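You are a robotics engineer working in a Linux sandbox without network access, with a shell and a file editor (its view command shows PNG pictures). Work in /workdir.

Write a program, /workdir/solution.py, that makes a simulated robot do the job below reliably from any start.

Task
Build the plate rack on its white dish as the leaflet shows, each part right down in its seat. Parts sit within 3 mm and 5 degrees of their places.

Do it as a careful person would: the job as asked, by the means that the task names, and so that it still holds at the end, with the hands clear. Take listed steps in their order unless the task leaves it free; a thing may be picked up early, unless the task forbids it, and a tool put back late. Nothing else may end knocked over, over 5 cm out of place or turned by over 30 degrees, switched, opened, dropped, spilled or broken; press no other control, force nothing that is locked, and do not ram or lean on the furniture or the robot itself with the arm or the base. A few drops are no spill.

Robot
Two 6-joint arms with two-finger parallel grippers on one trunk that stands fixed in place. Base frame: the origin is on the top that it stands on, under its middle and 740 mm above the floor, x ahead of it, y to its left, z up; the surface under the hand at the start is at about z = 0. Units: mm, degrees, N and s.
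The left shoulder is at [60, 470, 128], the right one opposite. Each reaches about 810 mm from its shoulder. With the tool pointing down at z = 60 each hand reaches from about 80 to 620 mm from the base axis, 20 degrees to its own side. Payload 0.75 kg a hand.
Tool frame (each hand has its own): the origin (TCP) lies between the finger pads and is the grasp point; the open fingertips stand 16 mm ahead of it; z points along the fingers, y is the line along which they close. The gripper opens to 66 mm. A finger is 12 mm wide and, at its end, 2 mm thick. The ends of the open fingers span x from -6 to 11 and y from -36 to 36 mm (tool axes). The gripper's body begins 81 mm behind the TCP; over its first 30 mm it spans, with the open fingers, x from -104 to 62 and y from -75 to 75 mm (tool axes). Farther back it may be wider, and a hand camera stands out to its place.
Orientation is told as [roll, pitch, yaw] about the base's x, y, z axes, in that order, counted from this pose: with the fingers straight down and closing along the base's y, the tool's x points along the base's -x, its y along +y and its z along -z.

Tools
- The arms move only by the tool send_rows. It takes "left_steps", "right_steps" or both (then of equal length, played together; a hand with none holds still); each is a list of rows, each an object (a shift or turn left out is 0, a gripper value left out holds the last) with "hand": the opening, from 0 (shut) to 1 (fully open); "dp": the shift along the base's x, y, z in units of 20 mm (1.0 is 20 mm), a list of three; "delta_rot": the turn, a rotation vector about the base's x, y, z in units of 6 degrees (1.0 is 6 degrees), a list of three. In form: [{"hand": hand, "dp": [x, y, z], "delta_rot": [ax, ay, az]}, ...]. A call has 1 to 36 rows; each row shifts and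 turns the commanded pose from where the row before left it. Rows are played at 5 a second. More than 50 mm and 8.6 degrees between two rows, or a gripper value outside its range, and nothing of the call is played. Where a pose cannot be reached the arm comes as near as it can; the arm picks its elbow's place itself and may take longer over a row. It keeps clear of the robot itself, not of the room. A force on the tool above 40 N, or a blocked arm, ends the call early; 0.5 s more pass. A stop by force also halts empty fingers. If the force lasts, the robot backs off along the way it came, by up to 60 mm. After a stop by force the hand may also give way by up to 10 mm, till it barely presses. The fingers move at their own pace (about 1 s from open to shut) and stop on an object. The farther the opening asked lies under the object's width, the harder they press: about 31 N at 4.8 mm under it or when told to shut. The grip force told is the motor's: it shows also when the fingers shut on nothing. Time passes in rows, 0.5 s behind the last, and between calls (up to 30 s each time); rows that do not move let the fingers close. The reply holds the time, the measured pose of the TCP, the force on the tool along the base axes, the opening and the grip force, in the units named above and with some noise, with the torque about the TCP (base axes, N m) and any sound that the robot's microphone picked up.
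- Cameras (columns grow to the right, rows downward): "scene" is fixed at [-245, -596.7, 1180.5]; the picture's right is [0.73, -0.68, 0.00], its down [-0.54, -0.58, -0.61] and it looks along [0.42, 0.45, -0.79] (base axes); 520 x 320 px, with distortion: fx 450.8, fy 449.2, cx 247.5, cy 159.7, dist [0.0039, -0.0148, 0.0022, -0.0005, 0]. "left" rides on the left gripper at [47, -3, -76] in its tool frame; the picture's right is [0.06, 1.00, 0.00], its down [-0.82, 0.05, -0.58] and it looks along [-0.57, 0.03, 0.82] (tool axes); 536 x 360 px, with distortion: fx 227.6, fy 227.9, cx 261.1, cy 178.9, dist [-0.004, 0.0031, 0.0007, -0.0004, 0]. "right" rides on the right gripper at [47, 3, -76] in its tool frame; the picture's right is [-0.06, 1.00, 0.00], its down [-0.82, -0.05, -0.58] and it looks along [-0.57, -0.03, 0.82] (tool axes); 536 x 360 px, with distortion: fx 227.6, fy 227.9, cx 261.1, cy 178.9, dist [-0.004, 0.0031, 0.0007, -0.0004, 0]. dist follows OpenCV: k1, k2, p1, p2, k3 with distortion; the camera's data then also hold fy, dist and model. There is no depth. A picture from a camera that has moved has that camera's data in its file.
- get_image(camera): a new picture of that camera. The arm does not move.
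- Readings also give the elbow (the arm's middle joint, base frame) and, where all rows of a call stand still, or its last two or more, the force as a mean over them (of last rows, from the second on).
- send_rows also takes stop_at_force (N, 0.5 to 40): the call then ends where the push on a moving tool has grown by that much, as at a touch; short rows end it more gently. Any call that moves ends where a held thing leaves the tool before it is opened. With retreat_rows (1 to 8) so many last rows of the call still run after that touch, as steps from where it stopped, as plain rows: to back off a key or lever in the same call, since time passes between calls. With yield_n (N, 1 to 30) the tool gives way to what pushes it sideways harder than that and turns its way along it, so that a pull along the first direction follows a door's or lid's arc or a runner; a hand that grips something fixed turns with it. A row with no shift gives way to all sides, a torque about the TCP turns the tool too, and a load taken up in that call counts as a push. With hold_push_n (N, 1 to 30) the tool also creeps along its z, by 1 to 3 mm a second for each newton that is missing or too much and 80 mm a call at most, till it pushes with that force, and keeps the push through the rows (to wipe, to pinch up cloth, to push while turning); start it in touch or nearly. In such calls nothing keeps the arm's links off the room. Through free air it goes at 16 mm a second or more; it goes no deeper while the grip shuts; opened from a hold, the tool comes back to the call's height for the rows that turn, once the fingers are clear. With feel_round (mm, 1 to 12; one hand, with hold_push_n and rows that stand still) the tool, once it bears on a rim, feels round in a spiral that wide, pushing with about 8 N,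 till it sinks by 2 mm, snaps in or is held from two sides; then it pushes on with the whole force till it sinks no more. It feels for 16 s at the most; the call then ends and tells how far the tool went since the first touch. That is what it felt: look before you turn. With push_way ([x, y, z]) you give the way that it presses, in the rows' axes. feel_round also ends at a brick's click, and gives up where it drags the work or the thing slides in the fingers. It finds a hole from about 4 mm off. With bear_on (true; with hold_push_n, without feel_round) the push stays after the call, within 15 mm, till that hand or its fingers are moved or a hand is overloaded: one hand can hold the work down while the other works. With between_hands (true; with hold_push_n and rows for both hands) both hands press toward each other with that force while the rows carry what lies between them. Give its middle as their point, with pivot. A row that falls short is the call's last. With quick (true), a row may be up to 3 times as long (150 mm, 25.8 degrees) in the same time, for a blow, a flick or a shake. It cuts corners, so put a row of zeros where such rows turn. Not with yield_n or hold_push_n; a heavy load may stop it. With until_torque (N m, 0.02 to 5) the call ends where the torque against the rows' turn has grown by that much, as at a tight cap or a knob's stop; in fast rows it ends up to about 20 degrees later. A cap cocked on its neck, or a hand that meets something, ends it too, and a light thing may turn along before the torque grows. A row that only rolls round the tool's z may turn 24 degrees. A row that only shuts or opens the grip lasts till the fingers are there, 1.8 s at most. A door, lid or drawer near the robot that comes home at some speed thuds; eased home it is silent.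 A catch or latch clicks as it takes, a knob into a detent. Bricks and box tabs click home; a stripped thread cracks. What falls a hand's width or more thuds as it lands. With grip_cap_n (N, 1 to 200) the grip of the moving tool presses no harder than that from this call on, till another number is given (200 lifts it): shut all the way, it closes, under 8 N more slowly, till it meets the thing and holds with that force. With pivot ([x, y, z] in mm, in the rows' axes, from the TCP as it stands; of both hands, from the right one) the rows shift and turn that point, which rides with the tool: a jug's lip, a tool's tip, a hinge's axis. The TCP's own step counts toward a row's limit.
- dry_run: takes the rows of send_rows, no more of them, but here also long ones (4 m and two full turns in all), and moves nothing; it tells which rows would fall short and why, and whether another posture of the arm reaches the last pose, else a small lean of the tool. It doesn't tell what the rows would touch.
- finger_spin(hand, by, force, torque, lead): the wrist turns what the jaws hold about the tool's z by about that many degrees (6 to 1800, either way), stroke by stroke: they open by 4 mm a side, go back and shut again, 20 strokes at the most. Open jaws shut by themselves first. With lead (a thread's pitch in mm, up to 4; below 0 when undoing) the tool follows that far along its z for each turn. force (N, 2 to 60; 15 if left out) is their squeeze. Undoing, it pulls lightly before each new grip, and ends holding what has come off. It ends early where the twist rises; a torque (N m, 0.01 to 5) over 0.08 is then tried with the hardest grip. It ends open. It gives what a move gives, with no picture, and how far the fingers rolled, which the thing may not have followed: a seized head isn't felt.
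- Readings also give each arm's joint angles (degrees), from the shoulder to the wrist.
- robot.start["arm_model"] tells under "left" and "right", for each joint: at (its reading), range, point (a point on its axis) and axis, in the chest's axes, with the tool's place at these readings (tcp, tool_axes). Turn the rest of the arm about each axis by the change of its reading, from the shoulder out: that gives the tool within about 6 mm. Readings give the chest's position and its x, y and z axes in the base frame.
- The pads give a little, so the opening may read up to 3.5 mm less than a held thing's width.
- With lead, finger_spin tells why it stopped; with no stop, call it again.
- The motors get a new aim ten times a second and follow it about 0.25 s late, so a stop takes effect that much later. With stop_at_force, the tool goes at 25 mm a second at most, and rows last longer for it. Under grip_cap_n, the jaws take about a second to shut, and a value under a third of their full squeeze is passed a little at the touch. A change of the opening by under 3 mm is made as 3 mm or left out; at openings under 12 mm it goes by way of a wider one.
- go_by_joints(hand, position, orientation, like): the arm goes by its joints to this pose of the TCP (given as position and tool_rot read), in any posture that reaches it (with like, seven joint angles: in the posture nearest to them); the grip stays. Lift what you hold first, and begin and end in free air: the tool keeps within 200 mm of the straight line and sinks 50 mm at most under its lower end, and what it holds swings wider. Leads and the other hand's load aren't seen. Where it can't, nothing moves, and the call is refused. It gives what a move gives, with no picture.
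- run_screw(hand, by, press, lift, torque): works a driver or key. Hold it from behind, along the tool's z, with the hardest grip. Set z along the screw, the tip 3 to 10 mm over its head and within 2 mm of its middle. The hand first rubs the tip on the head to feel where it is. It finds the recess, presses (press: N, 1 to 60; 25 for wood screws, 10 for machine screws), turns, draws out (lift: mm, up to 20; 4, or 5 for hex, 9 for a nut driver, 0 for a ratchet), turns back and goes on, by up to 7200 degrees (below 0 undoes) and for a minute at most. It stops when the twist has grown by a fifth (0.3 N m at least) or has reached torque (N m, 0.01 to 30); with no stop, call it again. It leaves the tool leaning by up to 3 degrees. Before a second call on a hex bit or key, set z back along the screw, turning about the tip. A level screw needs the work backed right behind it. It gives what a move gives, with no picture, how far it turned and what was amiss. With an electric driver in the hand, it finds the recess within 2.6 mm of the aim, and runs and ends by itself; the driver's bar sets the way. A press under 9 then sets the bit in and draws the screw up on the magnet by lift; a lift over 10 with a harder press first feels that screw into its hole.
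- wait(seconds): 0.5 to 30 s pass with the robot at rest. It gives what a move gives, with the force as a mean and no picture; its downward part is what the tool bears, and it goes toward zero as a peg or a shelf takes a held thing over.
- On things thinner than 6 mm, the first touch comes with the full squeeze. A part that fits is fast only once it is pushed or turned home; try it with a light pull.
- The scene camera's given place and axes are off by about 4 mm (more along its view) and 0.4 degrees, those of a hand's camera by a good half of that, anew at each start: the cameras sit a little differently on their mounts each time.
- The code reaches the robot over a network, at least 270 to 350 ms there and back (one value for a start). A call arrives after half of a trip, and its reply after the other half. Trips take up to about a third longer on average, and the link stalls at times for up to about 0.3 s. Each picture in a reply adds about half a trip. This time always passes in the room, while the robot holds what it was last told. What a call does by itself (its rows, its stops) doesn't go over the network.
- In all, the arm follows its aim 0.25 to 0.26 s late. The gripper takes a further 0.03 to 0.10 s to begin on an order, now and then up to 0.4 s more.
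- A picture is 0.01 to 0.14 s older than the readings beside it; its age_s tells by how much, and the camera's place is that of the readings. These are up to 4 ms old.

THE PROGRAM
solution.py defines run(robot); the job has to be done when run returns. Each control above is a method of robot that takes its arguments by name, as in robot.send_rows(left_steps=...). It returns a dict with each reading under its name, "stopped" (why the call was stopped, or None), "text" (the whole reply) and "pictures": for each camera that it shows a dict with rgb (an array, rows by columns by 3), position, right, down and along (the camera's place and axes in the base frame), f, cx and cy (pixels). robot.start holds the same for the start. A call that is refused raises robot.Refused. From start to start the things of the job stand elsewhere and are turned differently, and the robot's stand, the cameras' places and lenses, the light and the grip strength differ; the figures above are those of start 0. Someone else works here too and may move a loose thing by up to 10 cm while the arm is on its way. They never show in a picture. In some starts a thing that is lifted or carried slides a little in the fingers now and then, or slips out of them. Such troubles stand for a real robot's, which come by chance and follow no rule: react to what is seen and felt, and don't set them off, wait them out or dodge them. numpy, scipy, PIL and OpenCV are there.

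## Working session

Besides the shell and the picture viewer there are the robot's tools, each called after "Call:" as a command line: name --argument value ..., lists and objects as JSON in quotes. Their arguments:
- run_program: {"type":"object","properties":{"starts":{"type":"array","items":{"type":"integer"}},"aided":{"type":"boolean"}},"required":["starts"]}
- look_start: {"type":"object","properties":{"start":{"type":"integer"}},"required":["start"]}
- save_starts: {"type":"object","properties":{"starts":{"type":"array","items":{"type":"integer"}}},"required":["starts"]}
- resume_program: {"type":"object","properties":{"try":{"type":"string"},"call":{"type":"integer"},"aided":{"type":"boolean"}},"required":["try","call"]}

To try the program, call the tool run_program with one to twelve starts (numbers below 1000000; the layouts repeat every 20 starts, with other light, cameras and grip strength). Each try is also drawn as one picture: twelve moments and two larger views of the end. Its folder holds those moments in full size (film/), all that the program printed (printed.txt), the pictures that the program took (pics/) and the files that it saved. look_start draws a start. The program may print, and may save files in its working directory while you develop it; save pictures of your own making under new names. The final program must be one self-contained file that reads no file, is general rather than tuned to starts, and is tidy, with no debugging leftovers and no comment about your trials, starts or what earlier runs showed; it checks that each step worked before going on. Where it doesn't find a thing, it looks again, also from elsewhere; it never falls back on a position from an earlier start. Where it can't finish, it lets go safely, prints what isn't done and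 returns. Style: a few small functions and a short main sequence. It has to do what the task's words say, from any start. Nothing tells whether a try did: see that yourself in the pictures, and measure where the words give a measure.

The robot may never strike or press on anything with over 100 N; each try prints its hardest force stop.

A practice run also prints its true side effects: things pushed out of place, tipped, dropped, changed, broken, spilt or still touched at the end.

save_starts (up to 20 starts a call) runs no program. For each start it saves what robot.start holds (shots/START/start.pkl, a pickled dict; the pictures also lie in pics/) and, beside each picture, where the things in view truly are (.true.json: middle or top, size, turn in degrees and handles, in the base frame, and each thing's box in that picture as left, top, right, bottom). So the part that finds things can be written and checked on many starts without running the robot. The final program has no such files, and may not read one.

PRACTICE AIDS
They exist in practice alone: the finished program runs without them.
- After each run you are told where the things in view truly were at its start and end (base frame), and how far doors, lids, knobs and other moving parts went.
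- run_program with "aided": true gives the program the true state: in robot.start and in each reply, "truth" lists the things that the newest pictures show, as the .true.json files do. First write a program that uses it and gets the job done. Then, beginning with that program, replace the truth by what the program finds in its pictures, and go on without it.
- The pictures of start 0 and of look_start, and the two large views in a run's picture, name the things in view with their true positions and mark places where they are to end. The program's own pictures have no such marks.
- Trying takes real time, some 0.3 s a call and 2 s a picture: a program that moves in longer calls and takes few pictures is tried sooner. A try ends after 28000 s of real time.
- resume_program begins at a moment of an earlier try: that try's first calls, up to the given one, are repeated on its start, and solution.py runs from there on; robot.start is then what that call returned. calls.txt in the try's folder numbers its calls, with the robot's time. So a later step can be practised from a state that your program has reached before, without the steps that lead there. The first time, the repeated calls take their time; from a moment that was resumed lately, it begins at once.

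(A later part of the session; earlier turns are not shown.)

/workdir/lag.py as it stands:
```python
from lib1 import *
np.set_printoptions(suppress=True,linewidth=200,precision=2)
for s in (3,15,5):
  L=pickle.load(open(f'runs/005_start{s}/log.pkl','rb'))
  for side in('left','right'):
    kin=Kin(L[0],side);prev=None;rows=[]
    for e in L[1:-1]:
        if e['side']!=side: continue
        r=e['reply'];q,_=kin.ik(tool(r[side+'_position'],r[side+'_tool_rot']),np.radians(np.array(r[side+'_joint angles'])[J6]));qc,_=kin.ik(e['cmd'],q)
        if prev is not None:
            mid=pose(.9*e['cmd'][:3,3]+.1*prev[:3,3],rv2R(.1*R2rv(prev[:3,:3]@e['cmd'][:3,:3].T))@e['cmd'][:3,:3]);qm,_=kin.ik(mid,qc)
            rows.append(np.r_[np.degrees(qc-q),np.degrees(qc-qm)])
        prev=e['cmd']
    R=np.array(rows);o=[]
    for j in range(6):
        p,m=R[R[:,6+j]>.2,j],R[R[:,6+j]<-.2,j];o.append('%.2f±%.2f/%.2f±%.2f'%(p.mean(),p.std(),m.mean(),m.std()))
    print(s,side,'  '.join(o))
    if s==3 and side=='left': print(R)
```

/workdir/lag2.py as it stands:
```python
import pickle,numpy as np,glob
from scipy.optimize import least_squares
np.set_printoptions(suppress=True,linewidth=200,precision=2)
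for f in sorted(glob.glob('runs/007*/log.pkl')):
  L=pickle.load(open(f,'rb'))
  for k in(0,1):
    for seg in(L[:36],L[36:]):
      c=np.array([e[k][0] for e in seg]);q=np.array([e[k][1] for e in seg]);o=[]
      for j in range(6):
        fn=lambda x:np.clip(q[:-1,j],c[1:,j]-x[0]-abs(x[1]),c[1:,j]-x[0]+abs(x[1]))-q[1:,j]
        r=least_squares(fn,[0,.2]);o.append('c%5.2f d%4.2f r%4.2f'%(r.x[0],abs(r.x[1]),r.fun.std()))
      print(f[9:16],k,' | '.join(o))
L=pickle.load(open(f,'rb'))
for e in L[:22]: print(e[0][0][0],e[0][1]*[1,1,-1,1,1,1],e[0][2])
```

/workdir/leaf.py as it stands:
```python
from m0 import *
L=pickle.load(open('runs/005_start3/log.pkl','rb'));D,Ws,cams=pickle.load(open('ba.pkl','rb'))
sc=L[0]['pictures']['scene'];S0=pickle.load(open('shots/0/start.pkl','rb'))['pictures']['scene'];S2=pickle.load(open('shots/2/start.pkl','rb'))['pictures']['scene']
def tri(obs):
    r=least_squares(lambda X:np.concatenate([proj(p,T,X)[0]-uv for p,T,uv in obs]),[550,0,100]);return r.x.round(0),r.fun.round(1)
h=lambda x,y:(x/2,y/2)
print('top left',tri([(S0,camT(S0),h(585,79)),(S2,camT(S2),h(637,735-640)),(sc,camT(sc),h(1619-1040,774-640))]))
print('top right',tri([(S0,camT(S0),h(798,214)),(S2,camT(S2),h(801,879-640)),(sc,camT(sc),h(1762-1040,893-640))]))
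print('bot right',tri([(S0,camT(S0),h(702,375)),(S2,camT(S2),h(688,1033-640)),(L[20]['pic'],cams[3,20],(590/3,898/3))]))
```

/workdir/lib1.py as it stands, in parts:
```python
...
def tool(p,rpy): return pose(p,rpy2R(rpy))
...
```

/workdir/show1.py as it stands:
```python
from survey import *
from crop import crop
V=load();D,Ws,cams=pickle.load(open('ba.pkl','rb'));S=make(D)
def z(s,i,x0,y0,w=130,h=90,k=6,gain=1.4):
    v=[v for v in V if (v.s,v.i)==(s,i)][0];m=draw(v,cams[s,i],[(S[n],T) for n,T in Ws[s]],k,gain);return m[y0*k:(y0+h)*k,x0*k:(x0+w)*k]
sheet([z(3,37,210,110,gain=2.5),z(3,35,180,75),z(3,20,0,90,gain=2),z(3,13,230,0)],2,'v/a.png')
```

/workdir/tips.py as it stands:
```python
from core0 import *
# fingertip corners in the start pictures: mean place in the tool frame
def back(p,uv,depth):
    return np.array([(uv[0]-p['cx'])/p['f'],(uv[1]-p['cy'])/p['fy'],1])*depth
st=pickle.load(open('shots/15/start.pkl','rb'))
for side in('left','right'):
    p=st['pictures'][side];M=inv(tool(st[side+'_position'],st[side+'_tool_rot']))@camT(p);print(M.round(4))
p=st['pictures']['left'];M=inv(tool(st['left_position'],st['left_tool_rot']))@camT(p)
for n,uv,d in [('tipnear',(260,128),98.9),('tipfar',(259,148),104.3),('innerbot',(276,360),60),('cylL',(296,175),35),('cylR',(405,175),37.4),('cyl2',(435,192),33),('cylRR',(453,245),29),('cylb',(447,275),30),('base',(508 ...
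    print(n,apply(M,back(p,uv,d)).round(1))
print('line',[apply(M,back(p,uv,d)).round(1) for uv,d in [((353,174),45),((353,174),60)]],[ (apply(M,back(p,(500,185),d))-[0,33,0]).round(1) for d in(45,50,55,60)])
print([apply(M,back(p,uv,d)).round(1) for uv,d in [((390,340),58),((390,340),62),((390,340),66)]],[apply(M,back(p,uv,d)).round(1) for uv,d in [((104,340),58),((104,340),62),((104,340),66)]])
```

View /workdir/v/a.png

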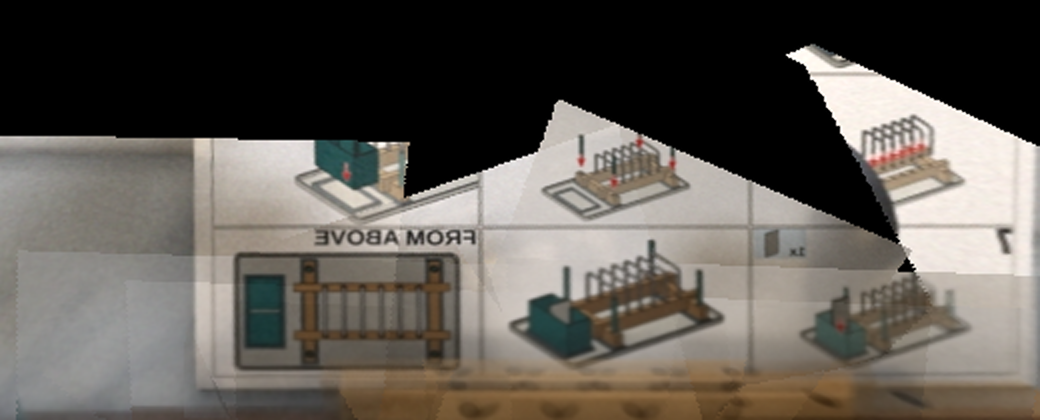

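```bash
cd /workdir && mkdir -p src old && mv lag.py lag2.py leaf.py lib0.py m1.py m2.py show1.py tips.py old/ 2>/dev/null
cat > src/a_geometry.py <<'E'
"""Builds the plate rack on its dish in the leaflet's order: bars, rails, hoops, pegs, cup, divider.

Every thing has an edge model that is matched in the hand cameras' pictures.  One Kalman filter holds
the poses of all things together with the errors of both arms, so each picture both places the things
and calibrates the arm that took it.  Units are mm and radians, unless a name says degrees.
"""
from itertools import product

import cv2
import numpy as np
from scipy.spatial.transform import Rotation

AXES = np.eye(3)
BOARD_TOP = 16.0
RANDOM = np.random.default_rng(0)


class Trouble(Exception):
    """A step did not work; the text says what was seen or felt."""


# ---------------------------------------------------------------- poses

def pose(position, rotation=AXES):
    T = np.eye(4)
    T[:3, :3], T[:3, 3] = rotation, position
    return T


def at(x=0, y=0, z=0, roll=0, pitch=0, yaw=0):
    """A pose from a position and three angles in degrees."""
    return pose((x, y, z), Rotation.from_euler("xyz", [roll, pitch, yaw], degrees=True).as_matrix())


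def pointing_down(*args, **kwargs):
    """A tool pose, with the angles counted from fingers straight down."""
    return at(*args, **kwargs) @ at(pitch=180)


def framed(position, axes):
    """A pose from three axes that are only nearly square."""
    u, _, vt = np.linalg.svd(np.transpose(axes))
    return pose(position, u @ vt)


def inv(T):
    return pose(-T[:3, :3].T @ T[:3, 3], T[:3, :3].T)


def apply(T, points):
    return points @ T[:3, :3].T + T[:3, 3]


def raised(T, height):
    return pose((0, 0, height)) @ T


def pose_of(twist):
    return pose(twist[:3], cv2.Rodrigues(np.array(twist[3:], float))[0])


def twist_of(T):
    return np.r_[T[:3, 3], Rotation.from_matrix(T[:3, :3]).as_rotvec()]


def step_between(a, b):
    """The shift and the turn, both in base axes, that lead from pose a to pose b."""
    return twist_of(pose(b[:3, 3] - a[:3, 3], b[:3, :3] @ a[:3, :3].T))


def adjoint(T):
    """The matrix that takes a twist from the frame T to the frame that T is given in."""
    (x, y, z), R = T[:3, 3], T[:3, :3]
    return np.block([[R, np.array([[0, -z, y], [z, 0, -x], [-y, x, 0]]) @ R], [0 * R, R]])


def spread(mm, degrees, frame=np.eye(4)):
    """The covariance of a twist with these deviations along and about the axes of a frame."""
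    root = adjoint(frame) * np.r_[np.ones(3) * mm, np.ones(3) * np.radians(degrees)]
    return root @ root.T


def unit(vectors):
    return vectors / (np.linalg.norm(vectors, axis=-1, keepdims=True) + 1e-12)


E
cat > src/b_shapes.py <<'E'
# ---------------------------------------------------------------- shapes

WOOD, TEAL, BLUE, WHITE, STEEL, HOLE = range(6)


def spaced(a, b, step):
    a, b = np.array(a, float), np.array(b, float)
    length = np.linalg.norm(b - a)
    count, margin = max(1, round(length / step)), min(1 / length, 0.4)
    return a + (margin + (1 - 2 * margin) * (np.arange(count) + 0.5) / count)[:, None] * (b - a)


def edge_rows(points, way, face_a, face_b, radius, colour):
    """Edge samples, one a row: point, direction, normals of its two faces, rod radius and colour."""
    vectors = [np.broadcast_to(v, points.shape) for v in (points, way, face_a, face_b)]
    return np.hstack(vectors + [np.tile([radius, colour], (len(points), 1))])


def box_edges(boxes, colour, step=4.0, above=-1.0):
    """The outer edges of a solid made of boxes (x0, x1, y0, y1, z0, z1)."""
    boxes = np.reshape(boxes, (-1, 3, 2)).astype(float)
    rows = []
    for box, i, side_j, side_k in product(boxes, range(3), (0, 1), (0, 1)):
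        j, k = (i + 1) % 3, (i + 2) % 3
        ends = np.zeros((2, 3))
        ends[:, i], ends[:, j], ends[:, k] = box[i], box[j, side_j], box[k, side_k]
        points, a, b = spaced(*ends, step), AXES[j] * (2 * side_j - 1), AXES[k] * (2 * side_k - 1)
        buried = np.min([box_distance(points + 0.1 * way, boxes) for way in (a + b, a - b, b - a)], axis=0) == 0
        rows.append(edge_rows(points[~buried & (points[:, 2] > above)], AXES[i], a, b, 0, colour))
    return np.vstack(rows)


def rod_edges(path, radius, colour, step=4.0, sides=(1, -1)):
    return np.vstack([edge_rows(spaced(a, b, step), side * unit(np.subtract(b, a)), 0, 0, radius, colour)
                      for a, b in zip(path, path[1:]) for side in sides])


def ring_edges(centre, radius, colour, count=12):
    angles = (np.arange(count) + 0.5) * 2 * np.pi / count
    out = np.c_[np.cos(angles), np.sin(angles), 0 * angles]
    return edge_rows(centre + radius * out, np.cross(AXES[2], out), AXES[2],
                     -out if colour == HOLE else out, 0, colour)


def box_distance(points, boxes):
    """How far each point lies from the nearest box."""
    outside = np.maximum(boxes[:, :, 0] - points[:, None], points[:, None] - boxes[:, :, 1])
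    return np.linalg.norm(np.maximum(outside, 0), axis=2).min(axis=1)


def walls(x, y, thickness, z0, z1, shift=0.0):
    """Four boxes round an opening of half sizes x and y, shifted along y."""
    X, y0, y1 = x + thickness, shift - y, shift + y
    return [(-X, X, y0 - thickness, y0, z0, z1), (-X, X, y1, y1 + thickness, z0, z1),
            (-X, -x, y0, y1, z0, z1), (x, X, y0, y1, z0, z1)]


class Shape:
    """Edges to match in pictures, and boxes that hide what is behind them; the origin is under the middle."""

    def __init__(self, edges, boxes):
        self.edges = np.vstack(edges)
        self.boxes = np.reshape(boxes, (-1, 3, 2)).astype(float)
        self.size = self.boxes[:, :, 1].max(axis=0) - self.boxes[:, :, 0].min(axis=0)

    def with_parts(self, shape, places):
        """The look of a stand with its parts in it."""
        edges = [np.c_[apply(T, shape.edges[:, :3]),
                       (shape.edges[:, 3:12].reshape(-1, 3) @ T[:3, :3].T).reshape(-1, 9), shape.edges[:, 12:]]
                 for T in places]
        return Shape([self.edges] + [rows[::2] for rows in edges], self.boxes)


DISH_FLOOR, BAR_FRAMES, CUP_FRAME = 4.0, (-61.05, 139.15), -133.3
BAR_NOTCH, BAR_HOLE, RAIL_NOTCH, RAIL_HOLES = 46.0, 80.0, 100.0, np.arange(-75.0, 76, 30)


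def dish_shape():
    frames = [box for y in BAR_FRAMES for box in walls(96.3, 9.75, 3.74, DISH_FLOOR, 14, y)]
    frames += walls(66, 28.85, 3.74, DISH_FLOOR, 14, CUP_FRAME)
    x, y = 107.15, 175.8
    sides = [((x, y - 12), (x, 12 - y)), ((x - 12, -y), (12 - x, -y)),
             ((-x, 12 - y), (-x, y - 12)), ((12 - x, y), (x - 12, y))]
    rim = [rod_edges([(*a, 10), (*b, 10)], 4.8, WHITE, 6, (1,)) for a, b in sides]
    return Shape([box_edges(frames, BLUE, 5, DISH_FLOOR + 1.5)] + rim, frames + walls(x - 4.8, y - 4.8, 8.6, 0, 13.8))


def beam_shape(x, y, whole, notched, notch, gap, holes, radius):
    """A wooden beam: one layer of it is whole, the other has two notches, and its top has holes."""
    spans = [(-x, -notch - gap), (gap - notch, notch - gap), (notch + gap, x)]
    boxes = [(-x, x, -y, y, *whole)] + [(*span, -y, y, *notched) for span in spans]
    return Shape([box_edges(boxes, WOOD)] + [ring_edges(hole, radius, HOLE) for hole in holes], boxes)


def hoop_shape():
    half = [(36 + 10 * np.sin(a), 0, 86 + 10 * np.cos(a)) for a in np.radians([0, 30, 60, 90])] + [(46, 0, 0)]
    path = [(-x, y, z) for x, y, z in half[::-1]] + half
    legs = [(x - 2.7, x + 2.7, -2.7, 2.7, 0, 93) for x in (-46, 46)]
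    return Shape([rod_edges(path, 3, STEEL)], legs + [(-46, 46, -2.7, 2.7, 93.3, 98.7)])


def cup_shape():
    sides = walls(62.25, 25.25, 2.75, 0, 85)
    ribs = [(x - 1.75, x + 1.75, y - 2.25, y + 2.25, 0, 82.9) for x in (-4.5, 4.5) for y in (-23, 23)]
    return Shape([box_edges(sides, TEAL), box_edges(ribs, TEAL, 1.5, 82.7)], sides + ribs)


def block_shape(colour, *boxes):
    return Shape([box_edges(boxes, colour)], boxes)


SHAPES = {
    "dish": dish_shape(),
    "bar": beam_shape(95, 9, (0, 25.4), (25.4, 40), BAR_NOTCH, 8.36, [(x, 0, 39.3) for x in (-80, 80)], 5.1),
    "rail": beam_shape(125, 8, (10.3, 36), (0, 10.3), RAIL_NOTCH, 9.6, [(x, 0, 34.4) for x in RAIL_HOLES], 3.45),
    "hoop": hoop_shape(),
    "peg": Shape([rod_edges([(0, 0, 0), (0, 0, 110)], 5, TEAL), ring_edges((0, 0, 110), 5, TEAL)],
                 [(-4.3, 4.3, -4.3, 4.3, 0, 110)]),
    "cup": cup_shape(),
    "divider": block_shape(WHITE, (-24.5, 24.5, -2, 2, 0, 100)),
    "hoop stand": block_shape(WOOD, (-54.2, -37.8, -107, 107, 0, 15), (37.8, 54.2, -107, 107, 0, 15)),
    "peg stand": block_shape(WOOD, (-95, 95, -10, 10, 0, 15)),
    "divider stand": block_shape(WOOD, (-31, 31, -8.9, 8.9, 0, 3.8)),
}
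STANDS = {"hoop stand": ("hoop", [at(0, y, 4) for y in range(-90, 91, 36)]),
          "peg stand": ("peg", [at(x, 0, 4) for x in range(-72, 73, 48)]),
          "divider stand": ("divider", [at()])}


def finger_hulls(opening):
    """The corners of the two fingers and their knuckles in the tool frame."""
    back = [(-27, 6.5, -54), (-27, 25, -54), (19, 19, -35)]
    finger = back + [(7.5, 0, 17), (-2.5, 0, 17), (7.5, 2, 17), (19, 4, -35)]
    knuckle = back + [(26.7, 5, -47), (26.4, 23, -45), (27, 25, -50), (24, 24.5, -57), (18, 26, -67), (18, 6, -67)]
    return [np.add(hull, (0, opening / 2, 0)) * (1, side, 1) for hull in (finger, knuckle) for side in (1, -1)]


def hand_boxes(opening):
    """Boxes that hold the fingers, the gripper's body and its camera, in the tool frame."""
    slices = [(-6, 11, 5, 7, 17), (-11, 13, 10, -8, 7), (-20, 19, 19, -35, -8), (-30, 28, 26, -81, -35)]
    fingers = [(x0, x1, *sorted([side * opening / 2, side * (opening / 2 + thick)]), z0, z1)
               for x0, x1, thick, z0, z1 in slices for side in (1, -1)]
    return np.reshape(fingers + [(-104, 62, -75, 75, -240, -81), (30, 72, -25, 25, -120, -66)], (-1, 3, 2))


E
cat > src/c_vision.py <<'E'
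# ---------------------------------------------------------------- pictures

def soft(x, width):
    return 1 / (1 + np.exp(-np.clip(x / width, -30, 30)))


def white_of(rgb):
    """The colour of a picture's brightest tenth."""
    colours = cv2.GaussianBlur(rgb, (0, 0), 2).reshape(-1, 3).astype(np.float32)
    level = colours.min(axis=1)
    return np.median(colours[level >= np.percentile(level, 90)], axis=0)


def colour_maps(image):
    """For each colour of edge, how well each pixel of a white-balanced picture fits it."""
    red, green, blue = np.moveaxis(np.log(image + 0.04), 2, 0)
    warm, yellow, light = red - green, green - blue, image[..., 1]
    wood = soft(yellow - 0.27, 0.035) * soft(warm - 0.06, 0.03)
    wood *= soft(light - 0.12, 0.02) * soft(yellow + 0.9 * light - 0.55, 0.04)
    teal = soft(-warm - 0.3, 0.06)
    frame = soft(blue - red - 0.05, 0.03) * (1 - teal) * soft(image.max(axis=2) - 0.2, 0.03)
    white = soft(image.min(axis=2) - 0.45, 0.05) * (1 - wood)
    return np.array([wood, teal, frame, white, np.ones_like(wood), wood], np.float32)


def contrast(step, level):
    """From 0 to 1: how clear an edge is that has this step of colour at this brightness."""
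    return step ** 2 / (step ** 2 + (0.07 * (level + 0.25)) ** 2) * (0.6 + 0.4 * step / (step + 0.15))


class View:
    """A hand camera's picture, with the arm's joint readings at that moment."""

    def __init__(self, picture, arm):
        self.lens, self.arm, self.q = picture, arm, arm.q
        self.image = cv2.GaussianBlur(picture["rgb"].astype(np.float32), (0, 0), 0.5) / arm.white
        self.colours = colour_maps(self.image)
        self.free = np.pad(np.ones(np.subtract(self.image.shape[:2], 6), np.uint8), 3)
        self.free = self.free_of([apply(inv(arm.mount()), hull) for hull in finger_hulls(arm.opening)], 6)

    def camera(self):
        return self.arm.tool(self.q) @ self.arm.mount()

    def pixels(self, points):
        lens, depth = self.lens, np.maximum(points[..., 2], 3)
        a, b = np.clip(points[..., 0] / depth, -20, 20), np.clip(points[..., 1] / depth, -20, 20)
        (k1, k2, p1, p2, _), r = lens["dist"], np.minimum(a * a + b * b, 3)
        bulge = 1 + k1 * r + k2 * r * r
        return np.stack([(a * (bulge + 2 * (p1 * b + p2 * a)) + p2 * r) * lens["f"] + lens["cx"],
                         (b * (bulge + 2 * (p1 * b + p2 * a)) + p1 * r) * lens["fy"] + lens["cy"]], axis=-1)

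    def cells(self, pixels):
        """The row and column of each pixel, kept within the picture."""
        cells = np.clip(pixels.round().astype(int), 0, np.subtract(self.free.shape[::-1], 1))
        return cells[..., 1], cells[..., 0]

    def free_of(self, hulls, margin):
        """The mask of usable pixels without those near these convex solids (camera frame)."""
        covered = np.zeros_like(self.free)
        for hull in hulls:
            cv2.fillConvexPoly(covered, cv2.convexHull(self.pixels(hull).round().astype(np.int32)), 1)
        return self.free * (1 - cv2.dilate(covered, np.ones((2 * margin + 1,) * 2, np.uint8)))


def outline(edges, T):
    """Edge samples at one or many poses in the camera frame: points, outward normals, facing?, crease?"""
    point, way, a, b = (edges[:, i:i + 3] @ np.swapaxes(T[..., :3, :3], -1, -2) for i in (0, 3, 6, 9))
    point = point + T[..., None, :3, 3]
    ray, radius = unit(point), edges[:, 12]
    normal = np.cross(way, ray)
    seen_a, seen_b = -(a * ray).sum(-1), -(b * ray).sum(-1)
    facing = ((np.maximum(seen_a, seen_b) > 0.05) | (radius > 0)) & (np.linalg.norm(normal, axis=-1) > 0.15)
    normal = unit(normal) * np.where((normal * (a + b)).sum(-1, keepdims=True) < 0, -1, 1)
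    return point + normal * radius[:, None], normal, facing, np.minimum(seen_a, seen_b) > 0.03


def hidden(points, boxes, T, grow):
    """Which points (camera frame) lie behind the boxes of a thing at pose T."""
    eye, rays = inv(T)[:3, 3], (points @ T[:3, :3] + 1e-9)[:, None]
    t0, t1 = (boxes[:, :, 0] - grow - eye) / rays, (boxes[:, :, 1] + grow - eye) / rays
    enter, leave = np.minimum(t0, t1).max(axis=2), np.maximum(t0, t1).min(axis=2)
    end = 1 - (1 + 3 * max(grow, 0)) / np.linalg.norm(rays, axis=2)
    return ((enter < leave) & (enter > 0) & (enter < end)).any(axis=1)


def visible_edges(view, shape, T, others):
    """A shape's unhidden samples: pixels, normals, crease?, colours, and their pixel shifts per twist."""
    points, normals, facing, crease = outline(shape.edges, T)
    pixels = view.pixels(points)
    keep = np.flatnonzero(facing & (points[:, 2] > 20) & (view.free[view.cells(pixels)] > 0))
    for boxes, place, grow in [(shape.boxes, T, -0.3)] + [(other.boxes, place, 0.3) for other, place in others]:
        if len(keep):
            keep = keep[~hidden(points[keep], boxes, place, grow)]
    points, normals = points[keep], unit(normals[keep, :2])
    slope = np.c_[normals, -(normals * points[:, :2]).sum(1) / points[:, 2]] * view.lens["f"] / points[:, 2:]
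    slope = slope @ T[:3, :3]
    shifts = np.c_[slope, np.cross(apply(inv(T), points), slope)]
    return pixels[keep], normals, crease[keep], shape.edges[keep, 13].astype(int), shifts


def edges_across(view, pixels, normals, crease, colours, reach):
    """Along each sample's normal, in half pixels: the offsets of picture edges and how well they suit it."""
    offsets = np.arange(-reach - 2, reach + 2.1, 0.5)

    def profile(image, aside=0):
        spots = (pixels + aside * normals[:, ::-1] * (-1, 1))[:, None] + offsets[:, None] * normals[:, None]
        return cv2.remap(image, spots.astype(np.float32), None, cv2.INTER_LINEAR, borderMode=cv2.BORDER_REPLICATE)

    shade = sum(profile(view.image, aside) for aside in (-1, 0, 1)) / 3
    change = shade[:, 2:] - shade[:, :-2]
    step = cv2.GaussianBlur(np.linalg.norm(change, axis=2), (3, 1), 0)
    before, step, after = step[:, 2:-4], step[:, 3:-3], step[:, 4:-2]
    fits = sum(profile(view.colours[c]) * (colours == c)[:, None] for c in set(colours))
    inner, outer = fits[:, 1:-7], fits[:, 7:-1]
    suits = np.where(crease[:, None], np.maximum(inner, outer) * (0.3 + 0.7 * np.minimum(inner, outer)),
                     inner * (1 - 0.4 * outer))
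    suits = np.where((colours == HOLE)[:, None], inner * (change[:, 3:-3].sum(axis=2) < 0), suits)
    suits = suits * ((step > before) & (step >= after)) * profile(view.free)[:, 4:-4]
    fine = 0.25 * np.clip((before - after) / np.minimum(before - 2 * step + after, -1e-6), -1, 1)
    return offsets[4:-4] + fine, suits * contrast(step, shade[:, 4:-4].mean(axis=2))


def coarse_twist(shifts, root, suits, reach):
    """A random search within the covariance root @ root.T for the twist that meets the most edges."""
    some = RANDOM.permutation(len(shifts))[:300]
    table = cv2.dilate(suits[some].astype(np.float32), np.ones((1, reach // 3 | 1)))
    table = cv2.GaussianBlur(table, (0, 1), reach / 5)
    modes = np.linalg.svd(shifts[some] @ root, full_matrices=False)[2][:8]
    effect = (shifts[some] @ root @ modes.T).T
    tries = RANDOM.normal(size=(100 * reach, len(modes)))
    for width in (0.4, 0.25, 0.15, 0.1):
        columns = np.clip(((tries @ effect + reach) * 2).round().astype(int), 0, table.shape[1] - 1)
        best = tries[np.argsort(0.5 * (tries ** 2).sum(1) - table[np.arange(len(some)), columns].sum(1))[:25]]
        tries = np.vstack([best, np.repeat(best, reach, 0) + width * RANDOM.normal(size=(25 * reach, len(modes)))])
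    return root @ modes.T @ best[0]


def match(view, group, prior, others):
    """Fits (shape, pose in the camera frame) pairs to a picture, starting from a joint covariance.

    Gives their twists, the information that the picture holds on these, and each one's sample scores.
    """
    twist, root, reach = np.zeros(len(prior)), np.linalg.cholesky(prior), None
    while reach != 3:
        placed = [(shape, T @ pose_of(part)) for (shape, T), part in zip(group, twist.reshape(-1, 6))]
        found = [visible_edges(view, *placed[k], placed[:k] + placed[k + 1:] + others) for k in range(len(group))]
        owner = np.concatenate([np.full(len(edges[0]), k) for k, edges in enumerate(found)])
        if len(owner) < 6:
            return 0 * twist, 0 * prior, [np.zeros(0)] * len(group)
        *samples, own_shifts = map(np.concatenate, zip(*found))
        shifts = (np.eye(len(group))[owner][:, :, None] * own_shifts[:, None]).reshape(len(owner), -1)
        doubt = np.percentile(np.linalg.norm(shifts @ root, axis=1), 90)
        reach = int(np.clip(3 * doubt, 4, 36)) if reach is None else max(3, reach // 3)
        offsets, suits = edges_across(view, *samples, reach)
        offsets += (shifts @ twist)[:, None]
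        if reach > 5:
            twist = twist + coarse_twist(shifts, root * min(1, reach / (3 * doubt)), suits, reach)
        for width in (2.5, 2, 1.5, 1.2) if reach > 5 else (1.5, 1.2, 1, 0.8, 0.8):
            votes = suits * np.exp(-0.5 * ((offsets - (shifts @ twist)[:, None]) / width) ** 2)
            weights = 1 / (votes.sum(axis=1) + 0.15)
            information = shifts.T @ (shifts * (weights * votes.sum(axis=1))[:, None])
            pull = shifts.T @ (weights * (votes * offsets).sum(axis=1))
            twist = prior @ np.linalg.solve(np.eye(len(prior)) + information @ prior, pull)
    return twist, information, [votes[owner == k].max(axis=1, initial=0) for k in range(len(group))]


def edge_evidence(view, colour):
    """For twelve directions of the outward normal: is there an edge of this colour near each pixel?"""
    dx, dy = (cv2.Sobel(view.image, -1, *order) / 8 for order in ((1, 0), (0, 1)))
    maps = []
    for angle in np.arange(12) * np.pi / 6:
        c, s = np.cos(angle), np.sin(angle)
        step = np.linalg.norm(c * dx + s * dy, axis=2) - 1.5 * np.linalg.norm(c * dy - s * dx, axis=2)
        inner, outer = (np.roll(view.colours[colour], (round(k * s), round(k * c)), (0, 1)) for k in (2, -2))
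        clear = contrast(np.maximum(step, 0), view.image.mean(axis=2)) * inner * (1 - 0.4 * outer)
        maps.append(cv2.dilate(clear.astype(np.float32), np.ones((7, 7))))
    return maps


def likely_poses(view, shape, attitude, free, count=3):
    """Scans the table top for a shape that rests in this attitude; gives the best (score, pose) pairs."""
    edges = shape.edges[RANDOM.permutation(len(shape.edges))]
    edges = edges[edges[:, 13] != HOLE][:160]
    colours, layer = np.unique(edges[:, 13].astype(int), return_inverse=True)
    evidence = np.array([edge_evidence(view, colour) for colour in colours])
    into_camera = inv(view.camera())
    spots = np.mgrid[100:620:5, -520:520:5, 0:1].reshape(3, -1).T
    pixels = view.pixels(apply(into_camera, spots + apply(attitude, shape.size * (0, 0, 0.5))))
    spots = spots[cv2.dilate(view.free, np.ones((61, 61)))[view.cells(pixels)] & (view.cells(pixels)[0] > 0)
                  & (np.abs(pixels[:, 0] - view.lens["cx"]) < view.lens["cx"]) > 0]
    turn = 360 if shape is SHAPES["dish"] or attitude[2, 2] < 0.5 else 180
    yaws = np.arange(0, turn, np.clip(600 / shape.size.max(), 2.5, 6))
    turns = np.array([into_camera @ at(yaw=yaw) @ attitude for yaw in yaws])
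    near = np.array([cv2.dilate(view.colours[colour], np.ones((7, 7))) > 0.4 for colour in colours])
    spots = spots @ into_camera[:3, :3].T
    turn, spot = np.indices((len(turns), len(spots))).reshape(2, -1)
    credit = np.zeros(len(turn))
    for k in range(24):
        cells = view.cells(view.pixels((turns @ np.r_[edges[k, :3], 1])[turn, :3] + spots[spot]))
        credit += (free[cells] * np.where(near[layer[k]][cells], 1.0, -1.5))
        keep = np.argsort(-credit)[:max(3000, len(credit) * 3 // 5)] if k > 1 else slice(None)
        turn, spot, credit = turn[keep], spot[keep], credit[keep]
    poses = turns[turn]
    poses[:, :3, 3] += spots[spot]
    points, normals, facing, _ = outline(edges, poses)
    cells = view.cells(view.pixels(points))
    direction = np.round(np.arctan2(normals[..., 1], normals[..., 0]) * 6 / np.pi).astype(int) % 12
    scores = (facing * free[cells] * (evidence[(layer, direction) + cells] - 0.25)).sum(axis=1) / facing.sum(axis=1)
    best = []
    for _ in range(count):
        k = scores.argmax()
        best.append((scores[k], view.camera() @ poses[k]))
        scores[np.abs(points[:, :8] - points[k, :8]).max(axis=(1, 2)) < 15] = -1
    return best


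E
```

```text
(no output)
```

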